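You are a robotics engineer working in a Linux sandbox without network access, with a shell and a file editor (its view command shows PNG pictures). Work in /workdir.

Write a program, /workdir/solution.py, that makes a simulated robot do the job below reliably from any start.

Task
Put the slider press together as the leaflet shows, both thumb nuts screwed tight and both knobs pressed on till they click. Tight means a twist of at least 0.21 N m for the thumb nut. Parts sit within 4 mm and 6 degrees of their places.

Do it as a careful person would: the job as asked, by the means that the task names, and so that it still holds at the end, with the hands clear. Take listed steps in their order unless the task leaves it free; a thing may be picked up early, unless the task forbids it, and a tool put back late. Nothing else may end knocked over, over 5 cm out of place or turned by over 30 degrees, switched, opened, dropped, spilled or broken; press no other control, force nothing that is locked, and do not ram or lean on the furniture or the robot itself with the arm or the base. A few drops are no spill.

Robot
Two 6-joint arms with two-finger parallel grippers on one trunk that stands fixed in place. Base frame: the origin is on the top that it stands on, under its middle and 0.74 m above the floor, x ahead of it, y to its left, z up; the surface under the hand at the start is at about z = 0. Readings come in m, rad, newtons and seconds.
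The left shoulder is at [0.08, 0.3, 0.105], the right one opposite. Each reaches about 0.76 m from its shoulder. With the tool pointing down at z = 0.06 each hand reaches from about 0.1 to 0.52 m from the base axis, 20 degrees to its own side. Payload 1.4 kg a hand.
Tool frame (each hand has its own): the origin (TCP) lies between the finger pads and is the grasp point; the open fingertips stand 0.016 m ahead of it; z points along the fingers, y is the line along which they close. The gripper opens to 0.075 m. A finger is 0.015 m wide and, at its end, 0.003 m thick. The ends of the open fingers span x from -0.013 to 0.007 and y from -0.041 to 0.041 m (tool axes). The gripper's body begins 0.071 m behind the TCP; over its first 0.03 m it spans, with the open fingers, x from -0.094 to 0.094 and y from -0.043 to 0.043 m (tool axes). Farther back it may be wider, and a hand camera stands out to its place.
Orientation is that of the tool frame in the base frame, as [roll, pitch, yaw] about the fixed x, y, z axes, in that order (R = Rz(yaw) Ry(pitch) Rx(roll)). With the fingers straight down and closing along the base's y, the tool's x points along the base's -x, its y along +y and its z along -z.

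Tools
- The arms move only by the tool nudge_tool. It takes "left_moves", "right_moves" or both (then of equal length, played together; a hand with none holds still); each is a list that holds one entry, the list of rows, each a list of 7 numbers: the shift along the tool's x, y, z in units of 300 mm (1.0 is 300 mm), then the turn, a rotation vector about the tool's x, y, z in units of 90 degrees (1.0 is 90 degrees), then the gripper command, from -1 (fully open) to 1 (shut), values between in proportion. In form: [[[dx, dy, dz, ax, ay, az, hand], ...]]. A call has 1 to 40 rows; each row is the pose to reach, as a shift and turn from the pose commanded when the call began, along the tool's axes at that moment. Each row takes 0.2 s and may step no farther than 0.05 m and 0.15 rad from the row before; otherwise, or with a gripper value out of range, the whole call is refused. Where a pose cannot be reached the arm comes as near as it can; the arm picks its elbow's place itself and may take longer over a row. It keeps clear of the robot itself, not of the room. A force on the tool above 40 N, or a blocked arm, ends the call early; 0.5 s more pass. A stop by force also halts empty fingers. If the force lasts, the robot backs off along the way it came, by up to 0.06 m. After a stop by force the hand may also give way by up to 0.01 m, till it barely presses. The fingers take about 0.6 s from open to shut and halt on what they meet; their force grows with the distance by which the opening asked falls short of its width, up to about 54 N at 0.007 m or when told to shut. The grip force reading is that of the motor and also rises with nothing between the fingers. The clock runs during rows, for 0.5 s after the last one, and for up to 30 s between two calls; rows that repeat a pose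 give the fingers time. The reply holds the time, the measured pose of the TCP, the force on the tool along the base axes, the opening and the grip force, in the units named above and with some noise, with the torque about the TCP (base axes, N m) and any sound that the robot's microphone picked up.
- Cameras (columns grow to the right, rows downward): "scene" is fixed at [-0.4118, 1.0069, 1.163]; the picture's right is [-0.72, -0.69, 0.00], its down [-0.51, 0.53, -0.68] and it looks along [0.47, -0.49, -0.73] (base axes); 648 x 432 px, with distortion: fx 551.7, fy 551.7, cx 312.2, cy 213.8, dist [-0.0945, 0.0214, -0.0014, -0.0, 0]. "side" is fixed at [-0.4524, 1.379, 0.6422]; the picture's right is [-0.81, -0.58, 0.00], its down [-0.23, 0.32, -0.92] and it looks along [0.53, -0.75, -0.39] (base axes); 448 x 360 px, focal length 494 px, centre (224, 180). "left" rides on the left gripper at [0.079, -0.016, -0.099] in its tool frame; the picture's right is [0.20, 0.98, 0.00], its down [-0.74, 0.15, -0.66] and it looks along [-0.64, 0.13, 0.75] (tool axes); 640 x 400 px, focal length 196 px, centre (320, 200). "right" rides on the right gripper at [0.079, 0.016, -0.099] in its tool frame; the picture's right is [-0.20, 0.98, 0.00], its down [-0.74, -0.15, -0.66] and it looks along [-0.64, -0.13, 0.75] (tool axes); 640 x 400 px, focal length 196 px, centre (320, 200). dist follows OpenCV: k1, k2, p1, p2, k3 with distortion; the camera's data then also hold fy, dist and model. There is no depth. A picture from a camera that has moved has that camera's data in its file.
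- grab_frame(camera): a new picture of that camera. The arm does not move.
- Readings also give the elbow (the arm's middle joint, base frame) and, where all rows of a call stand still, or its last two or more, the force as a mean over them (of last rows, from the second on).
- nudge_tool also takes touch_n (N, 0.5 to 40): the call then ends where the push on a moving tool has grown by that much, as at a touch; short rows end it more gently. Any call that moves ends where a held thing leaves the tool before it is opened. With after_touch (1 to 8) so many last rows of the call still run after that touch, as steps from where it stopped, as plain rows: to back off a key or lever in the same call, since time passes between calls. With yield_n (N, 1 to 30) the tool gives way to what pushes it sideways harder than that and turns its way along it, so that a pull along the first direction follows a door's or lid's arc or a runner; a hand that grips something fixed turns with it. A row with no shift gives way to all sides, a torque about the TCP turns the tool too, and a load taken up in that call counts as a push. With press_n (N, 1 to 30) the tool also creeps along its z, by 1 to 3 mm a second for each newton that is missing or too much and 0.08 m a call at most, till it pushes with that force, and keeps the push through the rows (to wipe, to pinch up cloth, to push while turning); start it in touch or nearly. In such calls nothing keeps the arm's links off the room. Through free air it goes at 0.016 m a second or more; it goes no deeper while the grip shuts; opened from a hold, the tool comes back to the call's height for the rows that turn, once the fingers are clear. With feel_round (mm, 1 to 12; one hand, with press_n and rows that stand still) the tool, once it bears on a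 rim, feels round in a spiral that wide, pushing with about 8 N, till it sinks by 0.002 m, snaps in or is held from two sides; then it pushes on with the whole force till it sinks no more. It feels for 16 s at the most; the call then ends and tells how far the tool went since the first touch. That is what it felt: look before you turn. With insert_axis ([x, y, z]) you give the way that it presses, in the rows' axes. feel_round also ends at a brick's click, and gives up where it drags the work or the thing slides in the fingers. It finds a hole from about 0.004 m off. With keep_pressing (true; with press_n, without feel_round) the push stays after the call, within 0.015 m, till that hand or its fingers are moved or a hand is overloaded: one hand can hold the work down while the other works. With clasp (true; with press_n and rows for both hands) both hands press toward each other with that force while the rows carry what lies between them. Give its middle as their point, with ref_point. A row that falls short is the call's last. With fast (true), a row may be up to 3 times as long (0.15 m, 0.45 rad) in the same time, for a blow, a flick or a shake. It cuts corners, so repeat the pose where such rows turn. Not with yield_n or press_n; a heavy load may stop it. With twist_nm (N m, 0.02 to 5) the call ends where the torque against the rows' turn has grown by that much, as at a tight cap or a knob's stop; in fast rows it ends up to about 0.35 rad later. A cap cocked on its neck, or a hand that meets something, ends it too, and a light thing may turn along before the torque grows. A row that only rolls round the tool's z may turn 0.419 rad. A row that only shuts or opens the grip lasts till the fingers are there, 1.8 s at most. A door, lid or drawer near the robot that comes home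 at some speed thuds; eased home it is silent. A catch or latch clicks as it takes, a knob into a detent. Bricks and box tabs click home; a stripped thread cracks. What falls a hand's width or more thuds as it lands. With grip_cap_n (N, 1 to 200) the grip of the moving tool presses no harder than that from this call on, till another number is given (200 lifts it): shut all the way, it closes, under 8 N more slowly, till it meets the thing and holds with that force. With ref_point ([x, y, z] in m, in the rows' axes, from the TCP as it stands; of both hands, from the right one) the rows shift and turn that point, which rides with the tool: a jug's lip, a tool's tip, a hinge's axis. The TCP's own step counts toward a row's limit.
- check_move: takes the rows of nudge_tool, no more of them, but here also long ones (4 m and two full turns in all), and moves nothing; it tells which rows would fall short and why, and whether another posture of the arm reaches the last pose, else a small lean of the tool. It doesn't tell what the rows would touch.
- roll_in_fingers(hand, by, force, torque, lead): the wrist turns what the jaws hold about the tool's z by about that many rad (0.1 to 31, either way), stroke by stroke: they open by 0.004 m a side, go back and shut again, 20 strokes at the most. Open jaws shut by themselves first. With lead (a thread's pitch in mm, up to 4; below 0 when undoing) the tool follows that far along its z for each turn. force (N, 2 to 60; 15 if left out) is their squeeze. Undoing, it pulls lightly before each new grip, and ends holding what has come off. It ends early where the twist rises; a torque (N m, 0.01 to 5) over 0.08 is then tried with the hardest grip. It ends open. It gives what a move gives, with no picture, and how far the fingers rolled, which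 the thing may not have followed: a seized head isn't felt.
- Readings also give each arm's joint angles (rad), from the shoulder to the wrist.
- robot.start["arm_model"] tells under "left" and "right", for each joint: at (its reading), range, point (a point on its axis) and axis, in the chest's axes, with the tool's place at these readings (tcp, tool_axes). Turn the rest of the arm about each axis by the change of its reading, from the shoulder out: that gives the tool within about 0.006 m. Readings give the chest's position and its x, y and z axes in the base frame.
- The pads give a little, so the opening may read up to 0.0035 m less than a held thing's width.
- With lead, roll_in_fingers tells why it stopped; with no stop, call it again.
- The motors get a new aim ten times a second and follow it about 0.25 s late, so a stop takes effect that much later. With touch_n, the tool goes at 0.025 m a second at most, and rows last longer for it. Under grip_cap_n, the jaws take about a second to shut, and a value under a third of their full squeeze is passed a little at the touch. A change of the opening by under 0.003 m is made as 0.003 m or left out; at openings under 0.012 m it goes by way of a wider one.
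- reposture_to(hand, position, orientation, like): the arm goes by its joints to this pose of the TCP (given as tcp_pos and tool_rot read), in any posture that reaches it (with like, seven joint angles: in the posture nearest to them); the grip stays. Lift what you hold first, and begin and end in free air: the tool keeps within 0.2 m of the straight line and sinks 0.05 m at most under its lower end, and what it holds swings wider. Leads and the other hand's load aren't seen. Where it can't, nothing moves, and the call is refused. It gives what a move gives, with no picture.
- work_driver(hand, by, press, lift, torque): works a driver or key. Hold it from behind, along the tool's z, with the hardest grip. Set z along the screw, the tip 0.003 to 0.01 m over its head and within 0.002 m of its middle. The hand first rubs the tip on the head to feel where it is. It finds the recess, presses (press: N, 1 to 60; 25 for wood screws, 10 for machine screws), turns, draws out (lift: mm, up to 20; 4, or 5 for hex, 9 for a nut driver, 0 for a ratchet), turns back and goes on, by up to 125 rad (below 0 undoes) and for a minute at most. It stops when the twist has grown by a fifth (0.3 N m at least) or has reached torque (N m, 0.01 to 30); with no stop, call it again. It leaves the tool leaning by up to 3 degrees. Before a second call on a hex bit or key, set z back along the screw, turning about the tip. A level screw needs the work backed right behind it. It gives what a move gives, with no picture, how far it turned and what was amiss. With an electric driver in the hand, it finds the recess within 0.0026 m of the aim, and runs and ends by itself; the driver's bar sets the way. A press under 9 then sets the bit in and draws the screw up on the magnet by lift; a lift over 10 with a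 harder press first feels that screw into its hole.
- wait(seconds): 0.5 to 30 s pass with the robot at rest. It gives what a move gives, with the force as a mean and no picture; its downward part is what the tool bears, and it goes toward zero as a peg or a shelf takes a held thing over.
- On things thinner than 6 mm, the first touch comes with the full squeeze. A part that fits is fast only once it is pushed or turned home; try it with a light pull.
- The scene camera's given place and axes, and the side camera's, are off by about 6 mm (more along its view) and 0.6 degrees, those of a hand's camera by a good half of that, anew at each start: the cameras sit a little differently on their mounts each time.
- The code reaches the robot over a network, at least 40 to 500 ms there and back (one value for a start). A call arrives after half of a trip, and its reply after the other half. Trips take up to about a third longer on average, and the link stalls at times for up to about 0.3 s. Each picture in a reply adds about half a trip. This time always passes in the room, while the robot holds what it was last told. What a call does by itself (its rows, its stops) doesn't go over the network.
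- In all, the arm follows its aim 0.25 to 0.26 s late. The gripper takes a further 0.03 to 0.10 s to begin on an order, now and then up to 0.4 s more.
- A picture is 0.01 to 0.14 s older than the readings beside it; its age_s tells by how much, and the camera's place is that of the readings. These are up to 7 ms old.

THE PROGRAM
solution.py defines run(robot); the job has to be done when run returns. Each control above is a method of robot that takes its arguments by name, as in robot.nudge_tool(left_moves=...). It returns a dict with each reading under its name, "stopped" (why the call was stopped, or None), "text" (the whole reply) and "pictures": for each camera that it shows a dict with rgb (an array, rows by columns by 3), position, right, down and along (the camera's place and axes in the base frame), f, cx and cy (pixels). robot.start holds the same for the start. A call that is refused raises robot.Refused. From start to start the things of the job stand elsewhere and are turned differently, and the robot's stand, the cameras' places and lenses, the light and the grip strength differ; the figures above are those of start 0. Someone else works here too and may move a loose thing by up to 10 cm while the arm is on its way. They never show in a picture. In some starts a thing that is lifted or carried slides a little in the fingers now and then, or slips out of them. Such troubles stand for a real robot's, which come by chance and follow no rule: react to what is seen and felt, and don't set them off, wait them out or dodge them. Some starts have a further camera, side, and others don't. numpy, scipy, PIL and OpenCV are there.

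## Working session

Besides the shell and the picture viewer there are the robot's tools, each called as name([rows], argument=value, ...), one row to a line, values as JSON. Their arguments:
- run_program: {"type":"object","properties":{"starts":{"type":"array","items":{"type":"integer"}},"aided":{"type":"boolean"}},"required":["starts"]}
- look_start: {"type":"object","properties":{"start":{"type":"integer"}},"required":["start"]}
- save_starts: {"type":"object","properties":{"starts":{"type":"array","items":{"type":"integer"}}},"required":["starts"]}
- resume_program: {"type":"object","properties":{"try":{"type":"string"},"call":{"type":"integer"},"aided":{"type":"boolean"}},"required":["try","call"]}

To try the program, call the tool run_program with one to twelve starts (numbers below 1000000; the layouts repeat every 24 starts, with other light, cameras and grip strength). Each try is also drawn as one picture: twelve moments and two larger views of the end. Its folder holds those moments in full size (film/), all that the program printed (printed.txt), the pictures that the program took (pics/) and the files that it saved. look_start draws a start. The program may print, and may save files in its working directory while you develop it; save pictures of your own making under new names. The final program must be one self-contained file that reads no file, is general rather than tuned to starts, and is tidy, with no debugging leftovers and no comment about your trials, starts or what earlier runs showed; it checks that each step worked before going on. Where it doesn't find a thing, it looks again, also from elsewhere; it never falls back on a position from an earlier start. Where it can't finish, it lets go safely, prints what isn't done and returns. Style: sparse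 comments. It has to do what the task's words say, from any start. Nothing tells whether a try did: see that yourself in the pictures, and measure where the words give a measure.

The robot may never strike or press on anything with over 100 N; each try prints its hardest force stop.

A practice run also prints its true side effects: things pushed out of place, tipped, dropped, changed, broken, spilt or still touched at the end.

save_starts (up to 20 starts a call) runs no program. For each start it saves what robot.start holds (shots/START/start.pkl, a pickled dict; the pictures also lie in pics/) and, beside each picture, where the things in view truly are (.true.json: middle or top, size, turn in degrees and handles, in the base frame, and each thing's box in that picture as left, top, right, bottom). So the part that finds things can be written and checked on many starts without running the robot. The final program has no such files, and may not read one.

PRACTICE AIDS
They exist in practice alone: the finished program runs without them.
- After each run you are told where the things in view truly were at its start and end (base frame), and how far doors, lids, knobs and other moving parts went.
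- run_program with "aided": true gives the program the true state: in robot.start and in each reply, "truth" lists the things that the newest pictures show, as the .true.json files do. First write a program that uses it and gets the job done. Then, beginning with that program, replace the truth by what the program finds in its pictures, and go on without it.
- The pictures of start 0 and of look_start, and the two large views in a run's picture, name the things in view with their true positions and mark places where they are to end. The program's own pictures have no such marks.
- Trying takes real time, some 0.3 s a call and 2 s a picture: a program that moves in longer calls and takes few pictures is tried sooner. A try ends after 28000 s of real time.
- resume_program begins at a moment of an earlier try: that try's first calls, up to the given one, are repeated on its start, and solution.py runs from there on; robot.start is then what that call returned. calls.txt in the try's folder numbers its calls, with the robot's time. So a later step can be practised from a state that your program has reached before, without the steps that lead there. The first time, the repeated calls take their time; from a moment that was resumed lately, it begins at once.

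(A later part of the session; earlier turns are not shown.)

run_program(starts=[96,98,99,100,102,103,104,105,106,111,112,118], aided=true)

```text
start 96: the program ran to its end; ended at 730 s after 350 calls; force stops 0; side effects: none; picture: runs/024_start96/film.png
truly, at the start (base frame, m): press bridge middle [0.512, 0.677, 0.014], turned 73.0 degrees; forming disc middle [0.241, 0.324, 0.006], turned -114.0 degrees; forming ring middle [0.384, 0.46, 0.029], turned -108.0 degrees; plunger middle [0.178, 0.038, 0.058], turned 89.0 degrees; guide bush middle [0.142, 0.517, 0.011], turned 95.0 degrees; forming disc middle [0.216, 0.155, 0.006], turned -54.0 degrees; forming ring middle [0.285, 0.783, 0.021], turned -30.0 degrees; plunger middle [0.321, 0.01, 0.061], turned 113.0 degrees; guide bush middle [0.289, 0.446, 0.019], turned 27.0 degrees; thumb nut middle [0.286, -0.232, 0.016], turned 91.0 degrees; press knob middle [0.472, 0.321, 0.017], turned 44.0 degrees; thumb nut middle [0.413, -0.235, 0.016], turned 124.0 degrees; press knob middle [0.122, -0.2, 0.017], turned 108.0 degrees; press base middle [0.358, 0.25, 0.065], turned -90.0 degrees; blue board middle [0.313, -0.108, 0.004], turned -86.0 degrees; leaflet middle [0.658, 0.232, 0.133], turned -86.0 degrees
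truly, at the end (base frame, m): press bridge middle [0.512, 0.677, 0.014], turned 73.0 degrees; forming disc middle [0.358, 0.207, 0.031], turned -106.0 degrees; forming ring middle [0.358, 0.208, 0.04], turned -121.0 degrees; plunger middle [0.358, 0.291, 0.09], turned 170.0 degrees; guide bush middle [0.142, 0.517, 0.011], turned 95.0 degrees; forming disc middle [0.358, 0.292, 0.031], turned -32.0 degrees; forming ring middle [0.358, 0.291, 0.04], turned -40.0 degrees; plunger middle [0.358, 0.208, 0.09], turned 147.0 degrees; guide bush middle [0.289, 0.446, 0.019], turned 27.0 degrees; thumb nut middle [0.286, -0.232, 0.016], turned 91.0 degrees; press knob middle [0.472, 0.321, 0.017], turned 44.0 degrees; thumb nut middle [0.413, -0.235, 0.016], turned 124.0 degrees; press knob middle [0.122, -0.2, 0.017], turned 108.0 degrees; blue board middle [0.388, 0.565, 0.004], turned -90.0 degrees; ground round panel middle [0.258, -0.92, 0.034], turned -90.0 degrees; panel holder middle [0.258, -0.92, 0.008], turned -90.0 degrees
[234] bridge: no hand can take a bridge to the press
[234] bridge: no hand can take a bridge to the press
[234] bridge: no hand can take a bridge to the press
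[234] bridge: no hand can take a bridge to the press
[293] bridge: no hand can take a bridge to the press
[293] bridge: no hand can take a bridge to the press
[293] bridge: no hand can take a bridge to the press
[293] bridge: no hand can take a bridge to the press
[349] bridge: no hand can take a bridge to the press
[349] Stopped: the bridge could not be fitted.
[350] Not done: bridge, right thumb nut, left thumb nut, right bush, left bush, right knob, left knob.
calls 350 t 730 cpu 118

start 98: the simulator could not run this start; take another

start 99: the simulator could not run this start; take another

start 100: the simulator could not run this start; take another

start 102: the simulator could not run this start; take another

start 103: the program did not end by itself; ended at 76 s after 66 calls; force stops 0; side effects: none; picture: runs/024_start103/film.png
truly, at the start (base frame, m): press bridge middle [0.594, 0.184, 0.011], turned -39.0 degrees; forming disc middle [0.219, -0.016, 0.006], turned 105.0 degrees; forming ring middle [0.201, 0.337, 0.021], turned 36.0 degrees; plunger middle [0.29, -0.607, 0.061], turned -9.0 degrees; guide bush middle [0.478, 0.346, 0.011], turned 153.0 degrees; forming disc middle [0.1, -0.023, 0.006], turned 99.0 degrees; forming ring middle [0.147, 0.157, 0.021], turned -111.0 degrees; plunger middle [0.602, -0.487, 0.053], turned 26.0 degrees; guide bush middle [0.493, -0.05, 0.011], turned 76.0 degrees; thumb nut middle [0.291, -0.43, 0.016], turned 62.0 degrees; press knob middle [0.142, -0.219, 0.017], turned 88.0 degrees; thumb nut middle [0.424, -0.433, 0.016], turned -83.0 degrees; press knob middle [0.471, -0.24, 0.017], turned 179.0 degrees; blue board middle [0.401, 0.176, 0.004], turned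 -90.0 degrees; press base middle [0.358, -0.15, 0.065], turned -90.0 degrees; blue board middle [0.306, -0.502, 0.004], turned -105.0 degrees
truly, at the end (base frame, m): press bridge middle [0.594, 0.184, 0.011], turned -39.0 degrees; forming disc middle [0.219, -0.016, 0.006], turned 105.0 degrees; forming ring middle [0.201, 0.337, 0.021], turned 36.0 degrees; plunger middle [0.29, -0.607, 0.061], turned -9.0 degrees; guide bush middle [0.478, 0.346, 0.011], turned 153.0 degrees; forming disc middle [0.1, -0.023, 0.006], turned 99.0 degrees; forming ring middle [0.147, 0.157, 0.021], turned -111.0 degrees; plunger middle [0.602, -0.487, 0.053], turned 26.0 degrees; guide bush middle [0.493, -0.05, 0.011], turned 76.0 degrees; thumb nut middle [0.291, -0.43, 0.016], turned 62.0 degrees; press knob middle [0.142, -0.219, 0.017], turned 88.0 degrees; thumb nut middle [0.424, -0.433, 0.016], turned -83.0 degrees; press knob middle [0.471, -0.24, 0.017], turned 179.0 degrees; plain patty middle [0.163, 0.94, 0.017], turned -90.0 degrees; cheese-topped patty middle [0.253, 0.94, 0.018], turned -90.0 degrees; blue board middle [0.306, -0.502, 0.004], turned -105.0 degrees

start 104: the program ran to its end; ended at 2065 s after 1038 calls; force stops 0; side effects: none; picture: runs/024_start104/film.png
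truly, at the start (base frame, m): press bridge middle [0.559, 0.517, 0.012], turned -167.0 degrees; forming disc middle [0.307, 0.686, 0.006], turned 159.0 degrees; forming ring middle [0.365, 0.366, 0.029], turned 9.0 degrees; plunger middle [0.511, -0.059, 0.061], turned 51.0 degrees; guide bush middle [0.332, 0.53, 0.019], turned -70.0 degrees; forming disc middle [0.171, 0.446, 0.006], turned -63.0 degrees; forming ring middle [0.478, 0.254, 0.021], turned -26.0 degrees; plunger middle [0.394, -0.144, 0.061], turned -53.0 degrees; guide bush middle [0.398, 0.436, 0.019], turned -7.0 degrees; thumb nut middle [0.419, -0.294, 0.016], turned 11.0 degrees; press knob middle [0.174, 0.023, 0.017], turned 26.0 degrees; thumb nut middle [0.273, -0.214, 0.016], turned 19.0 degrees; press knob middle [0.238, -0.002, 0.017], turned -56.0 degrees; blue board middle [0.388, -0.165, 0.004], turned -90.0 degrees; press base middle [0.358, 0.15, 0.065], turned -90.0 degrees; blue board middle [0.388, 0.465, 0.004], turned -90.0 degrees
truly, at the end (base frame, m): press bridge middle [0.358, 0.149, 0.109], turned 90.0 degrees; forming disc middle [0.358, 0.192, 0.031], turned 178.0 degrees; forming ring middle [0.357, 0.108, 0.04], turned 22.0 degrees; plunger middle [0.357, 0.191, 0.09], turned 69.0 degrees; guide bush middle [0.357, 0.192, 0.114], turned -125.0 degrees; forming disc middle [0.357, 0.108, 0.031], turned -105.0 degrees; forming ring middle [0.357, 0.192, 0.04], turned 8.0 degrees; plunger middle [0.358, 0.107, 0.09], turned -30.0 degrees; guide bush middle [0.358, 0.107, 0.114], turned -55.0 degrees; thumb nut middle [0.358, 0.257, 0.122], turned 128.0 degrees; press knob middle [0.174, 0.023, 0.017], turned 26.0 degrees; thumb nut middle [0.358, 0.043, 0.122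], turned 38.0 degrees; press knob middle [0.238, -0.002, 0.017], turned -56.0 degrees; blue board middle [0.388, 0.465, 0.004], turned -90.0 degrees; ground round panel middle [0.258, -1.02, 0.034], turned -90.0 degrees
[311] right thumb nut: a thumb nut is not where it was
[742] left bush: the bush has not gone home
[764] left bush: the bush has not gone home
[786] left bush: the bush has not gone home
[808] left bush: the bush has not gone home
[891] left bush: the bush has not gone home
[913] left bush: the bush has not gone home
[937] left bush: the bush has not gone home
[959] left bush: the bush has not gone home
[1037] left bush: the bush has not gone home
[1037] Stopped: the left bush could not be fitted.
[1038] Not done: left bush, right knob, left knob.
calls 1038 t 2065 cpu 105

start 105: the simulator could not run this start; take another

start 106: the simulator could not run this start; take another

start 111: the simulator could not run this start; take another

start 112: the simulator could not run this start; take another

start 118: the simulator could not run this start; take another
```

```bash
cd /workdir; head -12 tmp/mem.txt; tail -3 tmp/mem.txt; ls runs | tail -14 | tr '\n' ' '; ls runs/024_start103 runs/024_start98; cat runs/024_start103/printed.txt | tail; dmesg 2>/dev/null | tail -5; cat /sys/fs/cgroup/memory.events 2>/dev/null
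```

```text
bash: line 279: setsid: command not found
bash: line 279: setsid: command not found
023_start59 023_start60 024_start100 024_start102 024_start103 024_start104 024_start105 024_start106 024_start111 024_start112 024_start118 024_start96 024_start98 024_start99 runs/024_start103:
calls.txt
film
film.png
pics
printed.txt
solution.py

runs/024_start98:
pics
printed.txt
solution.py
```

```bash
cd /workdir/dev; grep -n "\.rgb\|\.free\|\.raw\|\.map(\|sample(" ../src/*.py | cut -c1-190
```

```text
../src/c_vision.py:5:def sample(image, uv):
../src/c_vision.py:33:        self.raw = np.asarray(picture['rgb'])
../src/c_vision.py:35:        self.rgb = cv2.GaussianBlur(self.raw.astype(np.float32), (0, 0), .7)
../src/c_vision.py:42:        own, hand = self.from_tool(), np.zeros(self.raw.shape[:2], np.uint8)
../src/c_vision.py:49:        self.free = 1 - cv2.dilate(hand, np.ones((3, 3))).astype(np.float32)
../src/c_vision.py:67:            self.maps[colour] = colour_map(self.rgb, colour).astype(np.float32)
../src/c_vision.py:75:        return sample(self.free, self.project(X).reshape(1, -1, 2)).reshape(X.shape[:-1]) > .99
../src/c_vision.py:85:        rgb, free = sample(self.rgb, grid), sample(self.free, grid)
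../src/c_vision.py:90:            m = sample(self.map(colour), grid)
../src/d_calib.py:23:            own.free = np.ones_like(own.free)
../src/d_calib.py:89:        w = sample(view.free, uv) * ramp(norm(X - view.eye, axis=-1), .65, .3)
../src/d_calib.py:90:        total, weight = total + w * sample(view.map(colour), uv), weight + w
../src/i_find.py:43:        free = cv2.erode(sample(view.free, uv), np.ones((5, 5))) > .99
../src/i_find.py:44:        a, b, c = gradients(sample(view.rgb, uv))
../src/i_find.py:73:        self.free = cv2.erode(sample(view.free, uv), np.ones((5, 5)), borderValue=0) > .99
../src/i_find.py:74:        a, b, c = gradients(sample(view.rgb, uv))
../src/i_find.py:75:        strength, edges = ramp(np.sqrt(a + c), 1, 5) * self.free, []
../src/i_find.py:90:        return np.array([self.edges[way, v, u].mean(1), self.free[v, u].mean(1)])
../src/i_find.py:106:    maps = [sample(view.map(part.shape.colour or 'yellow'), view.project(X)[None])[0, view.sees(X)] for view in views]
../src/i_find.py:144:            return np.log(sample(view.rgb, view.project(X)[None])[0].sum(1) + 1), view.sees(X)
```

```bash
cd /workdir; awk '$1>=66 && $1<=67' runs/024_start96/log.txt | cut -c1-130 | grep "part\|miss"; grep -A12 "advance bridge" runs/024_start96/log.txt | head -8;  awk '$1>=303 && $1<=325' runs/024_start104/log.txt | cut -c1-170 | grep -v "settle"; awk '$1>=700 && $1<=745' runs/024_start104/log.txt | cut -c1-200 | grep -v "settle\| press \["
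```

```text
 234   493  1090 === advance bridge
 234   493  1092 PRINT bridge: no hand can take a bridge to the press
 234   493  1092 recover Trouble('no hand can take a bridge to the press') bridge
 234   493  1092 === advance bridge
 234   493  1094 PRINT bridge: no hand can take a bridge to the press
 234   493  1094 recover Trouble('no hand can take a bridge to the press') bridge
 234   493  1094 === advance bridge
 234   493  1097 PRINT bridge: no hand can take a bridge to the press
 303   578  1187   grip 44 -> 44.5 0.1
 305   580  1190   press [0.92] [-0.9  0.4 -0.4 -0.1 -0.1  0.1]
 305   580  1190   LOCATE [0.92, 0.9, 0.89, 0.45, 0.43, 0.39, 0.21, 0.28, 0.22, 0.23, 0.25, 0.28, 0.22, 0.25, 0.19, 0.27] [  0.7  -0.7 102.9] tilt [0.3 0.1] true-est [-0.
 305   580  1190 === advance bridge
 305   580  1190 === advance right thumb nut
 305   580  1191 move right thumb nut@[ 273.3 -210.    17.4]t0 cost 1.2 steep 23 at [ 0.   0.  10.5] open 0.045 cpu 1
 305   580  1191 close_on right thumb nut@[ 273.3 -210.    17.4]t0 cost 1.2 steep 23 at [ 0.   0.  10.5] open 0.045
 309   593  1200  still thumb nut True [0.63] [-0.1 -0.4  0.   0.  -0.   0. ] true-est [0.4 0.5 0.7] t0
 311   595  1202  still thumb nut False [0.0] [-0.  0. -0. -0. -0.  0.] true-est [79.4  2.5  0.7] t0
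 311   595  1202 PRINT right thumb nut: a thumb nut is not where it was
 311   595  1202 recover Lost('a thumb nut is not where it was') right thumb nut
 312   598  1204  inspect thumb nut@[ 273.3 -210.4   17.4]t0
 319   612  1215   still knob True [0.47] [ 0.3 -1.3  0.4  0.   0.  -0.1] true-est [-0.4  1.1  0.2] t0
 319   612  1217   now thumb nut@[ 420.  -288.2   17.3]t0 0.88 true-est [0.7 0.1 0.9] t0
 319   612  1217   now thumb nut@[ 366.  -207.1   17.9]t0 0.95 true-est [1.6 1.4 0.3] t0
 319   612  1217   missing []
 319   612  1217 === advance right thumb nut
 319   612  1218 move right thumb nut@[ 366.  -207.1   17.9]t0 cost 1.1 steep 23 at [ 0.   0.  10.5] open 0.045 cpu 1
 319   612  1218 close_on right thumb nut@[ 366.  -207.1   17.9]t0 cost 1.1 steep 23 at [ 0.   0.  10.5] open 0.045
 321   618  1222  still thumb nut True [0.56] [ 0.9  1.   0.   0.  -0.   0. ] true-est [0.7 0.3 0.3] t0
 323   620  1224  still thumb nut True [0.59] [ 0.4 -0.3  0.   0.  -0.1 -0. ] true-est [0.3 0.7 0.2] t0
 700  1474  2510  still bush True [0.81] [-1.  -1.1  0.   0.  -0.  -0. ] true-est [0.4 1.1 0.3] t0
 702  1476  2512  still bush True [0.78] [-1.  -1.2  0.   0.  -0.  -0. ] true-est [1.4 2.4 0.3] t0
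 707  1490  2520  grip 0 -> 25.9 54.3
 709  1491  2523 held [0.81] 0.81 1 [-0.   0.  -0.5  0.   1.8 -0. ] w 25.9
 709  1491  2523 insert left left bush
 711  1495  2528  held [0.8] 0.8 1 [-0.3 -0.   0.4  0.  -0.2 -0. ] w 25.9
 711  1495  2529  SIGHT [  2.4  41.2 152.3] tilt [0.2 0.3] true-est [-1.4  0.8  0.7] t2 F [-1.6, 1.3, -2.1]
 715  1504  2540  held [0.79] 0.79 1 [-0.1 -0.   0.1 -0.  -0.1  0. ] w 25.9
 715  1504  2540  SIGHT [  0.6  41.8 146.9] tilt [-0. -0.] true-est [-1.6  0.2  0.1] t2 F [0.5, 0.1, -0.6]
 717  1508  2547  held [0.79] 0.79 1 [ 0.2 -0.1 -0.1  0.   0.4 -0.1] w 25.9
 717  1508  2547  SIGHT [  0.2  41.1 135.1] tilt [ 0.3 -0.3] true-est [-1.3  1.  -0.1] t1 F [0.1, 0.5, 0.7]
 719  1515  2564  held [0.81] 0.81 1 [ 0.5 -0.1 -0.5 -0.   0.4  0. ] w 25.9
 719  1515  2564  SIGHT [ -0.7  41.4 112.4] tilt [0.4 0. ] true-est [-0.3  0.6 -0.4] t2 F [0.5, -0.1, 0.4]
 720  1516  2566  leave left bush@[351.5 198.2 124.7]t0 left bush
 721  1518  2568   grip 35 -> 34.9 0.0
 723  1519  2570   LOCATE [0.93, 0.86, 0.8, 0.8, 0.47, 0.47, 0.42, 0.27, 0.28, 0.24, 0.32, 0.24, 0.24, 0.24, 0.2, 0.24] [ -1.6  41.5 105.8] tilt [-0.8  0.1] true-est [ 0.8  0.5 -2.8] t0
 723  1519  2570 === advance left bush
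 723  1519  2570 press_home left bush
 723  1519  2570  close_on left bush@[352.  196.6 119.6]t0 cost 0.0 steep 8 at [ 0.  0. 19.] open 0.036
 725  1521  2572   still bush True [0.85] [-0.9  1.   0.  -0.  -0.  -0. ] true-est [ 1.4 -0.6 -2.9] t0
 727  1523  2574   still bush True [0.85] [-0.6 -0.3 -0.  -0.  -0.   0. ] true-est [ 2.  -0.3 -2.9] t0
 731  1533  2582   grip 0 -> 25.9 53.9
 732  1533  2584  held [0.74] 0.74 1 [ 0.5 -0.1  0.7  0.   1.4 -0.1] w 25.9
 732  1533  2584  SIGHT [ -1.7  41.5 105.2] tilt [ 1.5 -0.7] true-est [ 0.4 -0.4 -2.2] t0 F [-0.3, 0.8, -0.2]
 734  1539  2597  bear 8 None F [-0.6, 0.1, 6.5] [ -2.8  43.3 104.6] tilt [-0.1  0. ]
 735  1541  2605  bear 14 None F [-4.1, 1.4, 9.6] [ -3.1  43.2 103.5] tilt [ 0.2 -0. ]
 736  1543  2612  bear 20 None F [-1.1, 0.3, 19.0] [ -3.4  43.1 102.7] tilt [ 0.1 -0. ]
 737  1546  2620  bear 25 None F [-0.7, 0.9, 22.7] [ -4.9  43.7 101. ] tilt [ 0.5 -0.1]
 738  1547  2624  bear 25 None F [0.2, -0.3, 23.9] [ -5.   43.8 100.6] tilt [ 0.5 -0.1]
 739  1550  2633  leave left bush@[351.1 197.8 118.6]t0 left bush
 740  1552  2634   grip 35 -> 34.9 0.0
 742  1554  2636   LOCATE [0.61, 0.91, 0.82, 0.84, 0.51, 0.45, 0.46, 0.31, 0.28, 0.2, 0.22, 0.22, 0.19, 0.24, 0.22, 0.18] [ -1.6  41.4 106.3] tilt [-0.9  0.1] true-est [ 0.7  0.6 -3.3] t0
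 742  1554  2636 PRINT left bush: the bush has not gone home
 742  1554  2636 recover Trouble('the bush has not gone home') left bush
 742  1554  2636 === advance left bush
 742  1554  2636 press_home left bush
 742  1554  2636  close_on left bush@[352.  196.5 120.1]t0 cost 0.0 steep 8 at [ 0.  0. 19.] open 0.036
 744  1556  2638   still bush True [0.87] [-0.9  0.2  0.  -0.  -0.   0. ] true-est [ 1.5  0.3 -3.3] t0
```

```bash
cd /workdir; ls; wc -l src/*; ls dev runs | head -120; free -m; nproc
```

```text
dev
pics
runs
shots
solution.py
src
start0
tmp
  163 src/a_geom.py
  138 src/b_arm.py
  144 src/c_vision.py
  159 src/d_calib.py
  173 src/e_parts.py
  177 src/f_world.py
  133 src/g_motion.py
   50 src/h_fit.py
  247 src/i_find.py
  227 src/j_plan.py
  139 src/m_look.py
  339 src/n_job.py
 2089 total
dev:
armfit.py
ba.py
build.py
core0.py
crops.py
dbg.py
e1.py
e10.py
e11.py
e12.py
e13.py
e2.py
e3.py
e4.py
e5.py
e6.py
e6a.py
e7.py
e8.py
e9.py
ed.py
lib.py
log.py
mem.sh
mont.py
t1.py
t2.py
t_br.py
t_cal.py
t_carve.py
t_case.py
t_cov.py
t_dim2.py
t_dim3.py
t_dims.py
t_f0.py
t_f1.py
t_f2.py
t_feat.py
t_find.py
t_geo.py
t_id.py
t_kin.py
t_leaf.py
t_mem.py
t_mos.py
t_plan.py
t_prof.py
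t_tw.py
t_v.py
t_v2.py
v0.py

runs:
003_start2
004_start2
005_start12
005_start17
006_start20
007_start20
008_start12
008_start20
009_start20
010_start20
011_start1
012_start1
013_start1
014_start25
015_start25
016_start25
017_start25
018_start25
019_start25
020_start25
021_start48
021_start50
021_start51
021_start55
021_start57
021_start61
021_start62
021_start64
021_start65
021_start66
021_start69
021_start71
022_start52
022_start53
022_start54
022_start56
022_start58
022_start59
022_start60
022_start63
022_start67
022_start70
023_start1
023_start53
023_start59
023_start60
024_start100
024_start102
024_start103
024_start104
024_start105
024_start106
024_start111
024_start112
024_start118
024_start96
024_start98
024_start99
               total        used        free      shared  buff/cache   available
Mem:            3984         294        3781          13          66        3690
Swap:              0           0           0
2
```

```bash
cd /workdir; cat src/a_geom.py src/b_arm.py src/c_vision.py
```

```text
"""Assembles the slider press: discs, rings, plungers, bridge, thumb nuts, bushes, knobs.

Units are m and rad. The hand cameras first survey the table and calibrate both arms against
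the press base and the boards; every part is then found, gripped, measured in the fingers,
fitted and checked by camera.
"""
import copy
import itertools

import cv2
import numpy as np
from scipy.optimize import linear_sum_assignment
from scipy.sparse.csgraph import dijkstra

UP = np.array([0., 0., 1.])
deg = np.radians
norm = np.linalg.norm


# ---------------------------------------------------------------- geometry

def unit(v):
    return v / (norm(v, axis=-1, keepdims=True) + 1e-12)


def rot(v):
    return cv2.Rodrigues(np.asarray(v, float))[0]


def rotvec(R):
    w = np.array([R[2, 1] - R[1, 2], R[0, 2] - R[2, 0], R[1, 0] - R[0, 1]]) / 2
    s, c = norm(w), (np.trace(R) - 1) / 2
    if s < 1e-6:
        return w if c > 0 else cv2.Rodrigues(np.ascontiguousarray(R))[0].ravel()
    return w * np.arctan2(s, c) / s


def about(axis, angle):
    """Rotation matrices about a coordinate axis, for any array of angles."""
    angle = np.asarray(angle, float)
    R = np.zeros(angle.shape + (3, 3))
    a, b = (axis + 1) % 3, (axis + 2) % 3
    R[..., axis, axis] = 1
    R[..., a, a] = R[..., b, b] = np.cos(angle)
    R[..., b, a] = np.sin(angle)
    R[..., a, b] = -np.sin(angle)
    return R


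def pose(R=np.eye(3), p=(0, 0, 0)):
    R, p = np.asarray(R), np.asarray(p)
    T = np.zeros(np.broadcast_shapes(R.shape[:-2], p.shape[:-1]) + (4, 4))
    T[..., :3, :3], T[..., :3, 3], T[..., 3, 3] = R, p, 1
    return T


def inv(T):
    R = np.swapaxes(T[..., :3, :3], -1, -2)
    return pose(R, -(R @ T[..., :3, 3:])[..., 0])


def apply(T, X):
    return np.asarray(X) @ np.swapaxes(T[..., :3, :3], -1, -2) + (T[..., None, :3, 3] if T.ndim > 2 else T[:3, 3])


def shifted(T, d):
    return pose(T[..., :3, :3], T[..., :3, 3] + d)


def moved(T, x):
    """T shifted by x[:3] and turned about its own origin by x[3:], both along the base axes."""
    return pose(rot(x[3:6]) @ T[:3, :3], T[:3, 3] + x[:3])


def motion(A, B):
    """The x for which moved(A, x) is B."""
    return np.r_[B[:3, 3] - A[:3, 3], rotvec(B[:3, :3] @ A[:3, :3].T)]


def turn_onto(a, b):
    w = np.cross(a, b)
    if norm(w) < 1e-9:
        return np.eye(3) if a @ b > 0 else rot(np.pi * unit(np.cross(a, [1, .1, .2])))
    return rot(unit(w) * np.arctan2(norm(w), a @ b))


def angle_between(a, b):
    return np.arctan2(norm(np.cross(a, b), axis=-1), np.sum(a * b, axis=-1))


def wrap(a):
    return (a + np.pi) % (2 * np.pi) - np.pi


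DOWN = np.diag([-1., 1., -1.])


def tool(yaw, pitch=0., roll=0.):
    """Tool orientation: fingers down, then leaning towards yaw by pitch, then rolled."""
    return about(2, yaw) @ about(1, -np.asarray(pitch)) @ DOWN @ about(2, roll)


# ---------------------------------------------------------------- kinematics
# Joints here: swing, shoulder, elbow, wrist pitch, wrist lean, roll; the same for both arms.

SHOULDER = np.array([.02, 0, .105])
UPPER_ARM, FOREARM, FOREARM_BEND, WRIST = .264, .252, .2405, .074
HAND = np.array([.044, 0, .1664])


def chain(j):
    """Tool pose, joint points and joint axes in the frame of the arm's foot."""
    j = np.asarray(j)
    swing = about(2, j[..., 0])
    out, side = swing[..., 0], swing[..., 1]

    def link(length, angle):
        return length * (np.sin(angle)[..., None] * out + np.cos(angle)[..., None] * UP)

    pitch = j[..., 1] + j[..., 2] + j[..., 3]
    shoulder = swing @ SHOULDER
    elbow = shoulder + link(UPPER_ARM, j[..., 1])
    wrist = elbow + link(FOREARM, j[..., 1] + j[..., 2] - FOREARM_BEND)
    hub = wrist + link(WRIST, pitch)
    pitched = swing @ about(1, pitch - np.pi)
    leaned = pitched @ about(0, j[..., 4])
    R = leaned @ about(2, j[..., 5]) @ DOWN
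    points = np.stack([0 * out, shoulder, elbow, wrist, hub, hub], -2)
    axes = np.stack([swing[..., 2], side, side, side, pitched[..., 0], leaned[..., 2]], -2)
    return pose(R, hub + R @ HAND), points, axes


def joints_for(T):
    """Joint angles for tool poses in the frame of the arm's foot; nan where out of reach."""
    R = T[..., :3, :3]
    hub = T[..., :3, 3] - R @ HAND
    swing = np.arctan2(hub[..., 1], hub[..., 0])
    M = about(2, -swing) @ R @ DOWN
    tip = np.arctan2(M[..., 0, 2], M[..., 2, 2])
    lean = -np.arcsin(np.clip(M[..., 1, 2], -1, 1))
    roll = np.arctan2(M[..., 1, 0], M[..., 1, 1])
    pitch = tip + np.pi
    r = np.hypot(hub[..., 0], hub[..., 1]) - SHOULDER[0] - WRIST * np.sin(pitch)
    z = hub[..., 2] - SHOULDER[2] - WRIST * np.cos(pitch)
    c = (r * r + z * z - UPPER_ARM ** 2 - FOREARM ** 2) / (2 * UPPER_ARM * FOREARM)
    bend = np.where(np.abs(c) < 1, np.arccos(np.clip(c, -1, 1)), np.nan)
    shoulder = np.arctan2(r, z) - np.arctan2(FOREARM * np.sin(bend), UPPER_ARM + FOREARM * np.cos(bend))
    elbow = bend + FOREARM_BEND
    return np.stack([swing, shoulder, elbow, pitch - shoulder - elbow, lean, roll], -1)


def jacobian(points, axes, p):
    return np.concatenate([np.cross(axes, p[..., None, :] - points), axes], -1).swapaxes(-1, -2)


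def gravity_torque(j):
    T, P, A = chain(j)
    hand = T[..., :3, 3] + T[..., :3, :3] @ [-.035, 0, -.08]
    middles = [(P[..., k, :] + P[..., k + 1, :]) / 2 for k in (1, 2, 3, 4)] + [hand]
    torque = np.zeros(np.shape(j))
    for k, (mass, c) in enumerate(zip((1.4, 1., .45, .4, .8), middles), 2):
        torque[..., :k] += np.sum(A * np.cross(c[..., None, :] - P, -9.81 * mass * UP), -1)[..., :k]
    return torque


# ---------------------------------------------------------------- arms

class Trouble(Exception):
    """A step did not work."""


class Astray(Trouble):
    """The bench is not as it was thought to be."""


class Lost(Trouble):
    """A part is no longer where it was thought to be."""

    def __init__(self, part, why):
        super().__init__(f'a {part.shape.name} {why}')
        self.part = part


# What separates the true arm from its readings: foot pose, joint zeros, sag per N m,
# play (swing, lean, roll) and the camera's seat, each with its expected spread.
FOOT, ZERO, SAG, PLAY, SEAT = slice(0, 6), slice(6, 12), slice(12, 16), slice(16, 19), slice(19, 25)
SPREAD = np.r_[[.008] * 3, [.02] * 3, [.03] * 6, .002, .004, .01, .02, [.002, .003, .004], [.0004] * 3, [.008] * 3]

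# A finger in slices: z, far edge (x) and thickness; its near edge is at FINGER_FRONT.
FINGER = np.array([[.016, -.004, .0025], [-.009, -.025, .0068], [-.04, -.055, .0188], [-.053, -.094, .025],
                   [-.072, -.094, .025]])
FINGER_FRONT, OPEN = .007, .075


def on_finger(X, side, width):
    return X * [1, side, 1] + [0, side * width / 2, 0]


def cover_finger():
    balls, z = [], .0147
    while z > -.068:
        back, r = (np.interp(-z, -FINGER[:, 0], c) for c in (FINGER[:, 1], FINGER[:, 2] / 2))
        count = 2 + int((FINGER_FRONT - back - 2 * r) / max(.007, 1.8 * r))
        balls += [(x, r, z, r) for x in np.linspace(back + r, FINGER_FRONT - r, count)]
        z -= max(.006, 1.5 * r)
    return np.array(balls + [(x, y, z, .006) for x in (-.092, .005) for y, z in ((.002, -.055), (.023, -.055), (.023, -.07))])


FINGER_BALLS = cover_finger()
PALM_BALLS = np.array([(x, y, -.076, .017) for x in (-.082, -.056, -.03, -.004) for y in (-.03, 0, .03)]
                      + [(-.082, y, -.097, .017) for y in (-.03, 0, .03)]
                      + [(x, y, z, .007) for x, z in ((-.091, -.073), (-.091, -.104), (.005, -.085)) for y in (-.04, .04)]
                      + [(-.044, 0, -.12, .036), (-.044, 0, -.166, .042)]
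                      + [(.085, -.016, -.108, .023), (.05, -.01, -.122, .018), (.015, 0, -.122, .018)])


class Kinematics:
    def __init__(self, start, name):
        self.name, self.side = name, 1 if name == 'left' else -1
        model = start['arm_model'][name]
        self.foot = pose(p=[model['point'][0][0], model['point'][0][1], 0])
        ends = np.array([self.own_joints(q) for q in np.array(model['range']).T])
        self.low, self.high = ends.min(0), ends.max(0)
        self.error = np.zeros(len(SPREAD))
        self.swung = 0.
        self.j = None
        self.read(start)
        picture = start['pictures'][name]
        U, _, V = np.linalg.svd(np.array([picture['right'], picture['down'], picture['along']]).T)
        self.camera_seat = inv(self.reading) @ pose(U @ V, picture['position'])

    def own_joints(self, q):
        return np.array([-self.side * q[0], q[1], q[3], q[4], self.side * (q[5] - np.pi / 2), self.side * q[6]])

    def read(self, reply):
        roll, pitch, yaw = reply[self.name + '_tool_rot']
        self.reading = pose(about(2, yaw) @ about(1, pitch) @ about(0, roll), reply[self.name + '_tcp_pos'])
        j = self.own_joints(reply[self.name + '_joint angles'])
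        T, points, axes = chain(j)
        weight = np.array([5., 5, 5, 1, 1, 1])
        J = jacobian(points, axes, T[:3, 3]) * weight[:, None]
        j = j + np.linalg.solve(J.T @ J + np.eye(6), J.T @ (weight * motion(self.foot @ T, self.reading)))
        if self.j is not None:
            self.swung = np.clip(self.swung + (j[0] - self.j[0]) / .004, -1, 1)
        self.j = j
        self.width = reply[self.name + '_grip_width']

    @staticmethod
    def slack(j, swung=0.):
        """How each joint answers to its zero, sag and play."""
        torque = gravity_torque(j)
        M = np.zeros(np.shape(j) + (13,))
        M[..., range(6), range(6)] = 1
        M[..., range(1, 5), range(6, 10)] = torque[..., 1:5] - [5, 6, 1, 0]
        M[..., 0, 10] = swung
        M[..., [4, 5], [11, 12]] = np.tanh(torque[..., 4:] / .04)
        return M

    def true_foot(self):
        return moved(self.foot, self.error[FOOT])

    def true_joints(self, j, swung=0.):
        return j + self.slack(j, swung) @ self.error[6:19]

    def tool_pose(self, j, swung=0.):
        return self.true_foot() @ chain(self.true_joints(j, swung))[0]

    def joints(self, T):
        """The readings at which the tool truly stands at T; nan where it cannot."""
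        true = joints_for(inv(self.true_foot()) @ T)
        j = true - self.error[ZERO]
        for _ in range(2):
            j = j + true - self.true_joints(j)
        return j

    def spare(self, j):
        """Distance from the nearest joint limit or from the stretched elbow."""
        low = np.maximum(self.low, [-9, -9, FOREARM_BEND + .25, -9, -9, -9])
        return np.nan_to_num(np.minimum(j - low, self.high - j).min(-1), nan=-1.)

    def camera_in_tool(self):
        return moved(np.eye(4), self.error[SEAT]) @ self.camera_seat

    def camera_pose(self, j, swung):
        """The camera's true pose, and its derivative by the arm's errors."""
        slack, foot = self.slack(j, swung), self.true_foot()
        T, points, axes = chain(j + slack @ self.error[6:19])
        T = foot @ T
        C = T @ self.camera_in_tool()
        J = np.zeros((6, len(SPREAD)))
        J[:, FOOT] = np.eye(6)
        J[:3, 3:6] = np.cross(np.eye(3), C[:3, 3] - foot[:3, 3]).T
        J[:, 6:19] = jacobian(apply(foot, points), axes @ foot[:3, :3].T, C[:3, 3]) @ slack
        J[:, SEAT] = np.kron(np.eye(2), T[:3, :3])
        J[:3, 22:] = np.cross(T[:3, :3].T, C[:3, 3] - T[:3, 3]).T
        return C, J

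    def hand_balls(self, width):
        """Balls (x, y, z, radius) that cover the hand, in the tool frame."""
        fingers = [np.c_[on_finger(FINGER_BALLS[:, :3], side, width), FINGER_BALLS[:, 3]] for side in (-1, 1)]
        return np.vstack(fingers + [PALM_BALLS * [1, self.side, 1, 1]])


# ---------------------------------------------------------------- pictures

def store(image):
    return np.round(255 * image).astype(np.uint16 if image.ndim == 3 else np.uint8)


def sample(stored, uv):
    uv = uv.astype(np.float32)
    return cv2.remap(stored, uv[..., 0], uv[..., 1], cv2.INTER_LINEAR, borderMode=cv2.BORDER_CONSTANT) / np.float32(255)


def ramp(x, a, b):
    return np.clip((x - a) / (b - a), 0, 1)


def colour_map(rgb, colour):
    r, g, b = np.moveaxis(rgb, -1, 0)
    if colour == 'red':
        return ramp((r - np.maximum(g, b)) / (r + 20), .2, .45)
    if colour == 'blue':
        return ramp((b - r) / (b + 20), .2, .4)
    if colour == 'yellow':
        return ramp((np.minimum(r, 1.4 * g) - b) / (r + 20), .3, .55) * ramp(g / (r + 1), .4, .55)
    if colour == 'white':
        return ramp(rgb.min(-1), 70, 110) * ramp(rgb.min(-1) / (rgb.max(-1) + 1), .55, .7)
    if colour == 'black':
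        return ramp(rgb.max(-1), 125, 85) * ramp(rgb.max(-1) - rgb.min(-1), 45, 25)


class View:
    """A picture from a hand camera, with the camera's pose in the base frame."""

    def __init__(self, arm, picture):
        self.arm, self.j, self.swung, self.width = arm, arm.j.copy(), arm.swung, arm.width
        self.f, self.centre = picture['f'], np.array([picture['cx'], picture['cy']]) - .5
        self.rgb = store(cv2.GaussianBlur(np.float32(picture['rgb']), (0, 0), .7))
        self.maps = {}
        self.deviation = np.zeros(6)
        self.update()
        self.mask_hand()

    def mask_hand(self):
        own, hand = self.from_tool(), np.zeros(self.rgb.shape[:2], np.uint8)
        slices = [[(x, y, z) for x in (max(back, -.065), FINGER_FRONT) for y in (0, thick)] for z, back, thick in FINGER]
        solids = [on_finger(np.vstack(pair), side, self.width) for pair in zip(slices, slices[1:]) for side in (-1, 1)]
        solids.append(np.array([(x, y, z) for x, z in ((-.094, -.076), (.01, -.058), (.01, -.11)) for y in (-.043, .043)]))
        for X in solids:
            cv2.fillConvexPoly(hand, cv2.convexHull(np.round(own.project(X) * 8).astype(np.int32)), 1, shift=3)
        hand[[0, -1]] = hand[:, [0, -1]] = 1
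        self.free = store(1. - cv2.dilate(hand, np.ones((3, 3))))

    def from_tool(self):
        """The same picture with the camera's pose in the tool frame."""
        own = copy.copy(self)
        own.C = self.arm.camera_in_tool()
        return own

    @property
    def eye(self):
        return self.C[:3, 3]

    def update(self):
        C, self.by_error = self.arm.camera_pose(self.j, self.swung)
        self.C = moved(C, self.deviation)

    def map(self, colour):
        if colour not in self.maps:
            self.maps[colour] = store(colour_map(self.rgb / np.float32(255), colour))
        return self.maps[colour]

    def project(self, X):
        Y = (X - self.eye) @ self.C[:3, :3]
        return np.where(Y[..., 2:] > .02, self.f * Y[..., :2] / np.maximum(Y[..., 2:], .02) + self.centre, -99)

    def sees(self, X):
        return sample(self.free, self.project(X).reshape(1, -1, 2)).reshape(X.shape[:-1]) > .99

    def rays(self, uv):
        return np.concatenate([(uv - self.centre) / self.f, np.ones(uv.shape[:-1] + (1,))], -1) @ self.C[:3, :3].T

    def find_edges(self, X, outward, reach, colour=None, inside=True):
        """Looks across a predicted outline for its edge; gives offsets, strengths and picture normals."""
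        uv, n = self.project(X), unit((outward @ self.C[:3, :3])[:, :2])
        s = np.arange(-reach - 3, reach + 3.01, .5)
        grid = uv[:, None] + n[:, None] * s[:, None]
        rgb, free = sample(self.rgb, grid), sample(self.free, grid)
        slope = norm(rgb[:, 7:-5] - rgb[:, 5:-7], axis=2)
        valid = (free[:, :-12] > .99) & (free[:, 12:] > .99)
        seen = valid[:, valid.shape[1] // 2].copy()
        if colour:
            m = sample(self.map(colour), grid)
            m = m if inside else 1 - m
            valid &= np.minimum(m[:, :-12], m[:, 2:-10]) - np.maximum(m[:, 12:], m[:, 10:-2]) > .4
        valid[:, 1:-1] &= (slope[:, 1:-1] >= slope[:, :-2]) & (slope[:, 1:-1] >= slope[:, 2:])
        valid[:, [0, -1]] = False
        s = s[6:-6]
        best = np.argmax(valid * slope * np.exp(-.5 * (s / reach) ** 2), 1)
        i, k = np.arange(len(X)), np.clip(best, 1, len(s) - 2)
        a, b, c = slope[i, k - 1], slope[i, k], slope[i, k + 1]
        offset = s[k] + .25 * np.clip((a - c) / np.minimum(a - 2 * b + c, -1e-6), -1, 1)
        return uv + n * offset[:, None], n, b * valid[i, best], seen

    def misfit(self, X, uv, n):
        """Distances of projected points from their edges, and the derivative by each point."""
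        Y = (X - self.eye) @ self.C[:3, :3]
        z = np.maximum(Y[:, 2:], .02)
        r = np.sum((self.f * Y[:, :2] / z + self.centre - uv) * n, 1)
        return r, self.f / z * np.c_[n, -np.sum(n * Y[:, :2] / z, 1)] @ self.C[:3, :3].T


def by_motion(gradient, X, origin):
    return np.c_[gradient, np.cross(X - origin, gradient)]


# ---------------------------------------------------------------- outlines
# An outline is a set of points on a thing's visible edges, with the direction across each edge.

def across(X, tangent, outward, eye):
    m = unit(np.cross(X - eye, tangent))
    return m * np.sign(np.sum(m * outward, -1, keepdims=True))


def slab_outline(half, z0, z1, rounding, eye, step):
    corners = np.array([[1, -1], [1, 1], [-1, 1], [-1, -1]]) * (np.array(half) - rounding)
    points, normals = [], []
    for a, b in zip(corners, np.roll(corners, -1, 0)):
        t = np.r_[unit(b - a), 0]
        out = np.cross(t, UP)
        facing = (eye[:2] - a) @ out[:2] > 0
        s = np.linspace(.04, .96, max(2, round(norm(b - a) / step)))[:, None]
        X = np.c_[a + (b - a) * s, np.full(len(s), z0 + rounding if facing else z1 - rounding)]
        m = across(X, t, out + (-UP if facing else UP), eye)
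        points.append(X + rounding * m)
        normals.append(m)
    return np.vstack(points), np.vstack(normals)


def circle_outline(centre, radius, eye, n=24):
    a = (np.arange(n) + .5) * 2 * np.pi / n
    out = np.c_[np.cos(a), np.sin(a), 0 * a]
    X = centre + radius * out
    return X, across(X, np.cross(UP, out), out, eye)
```

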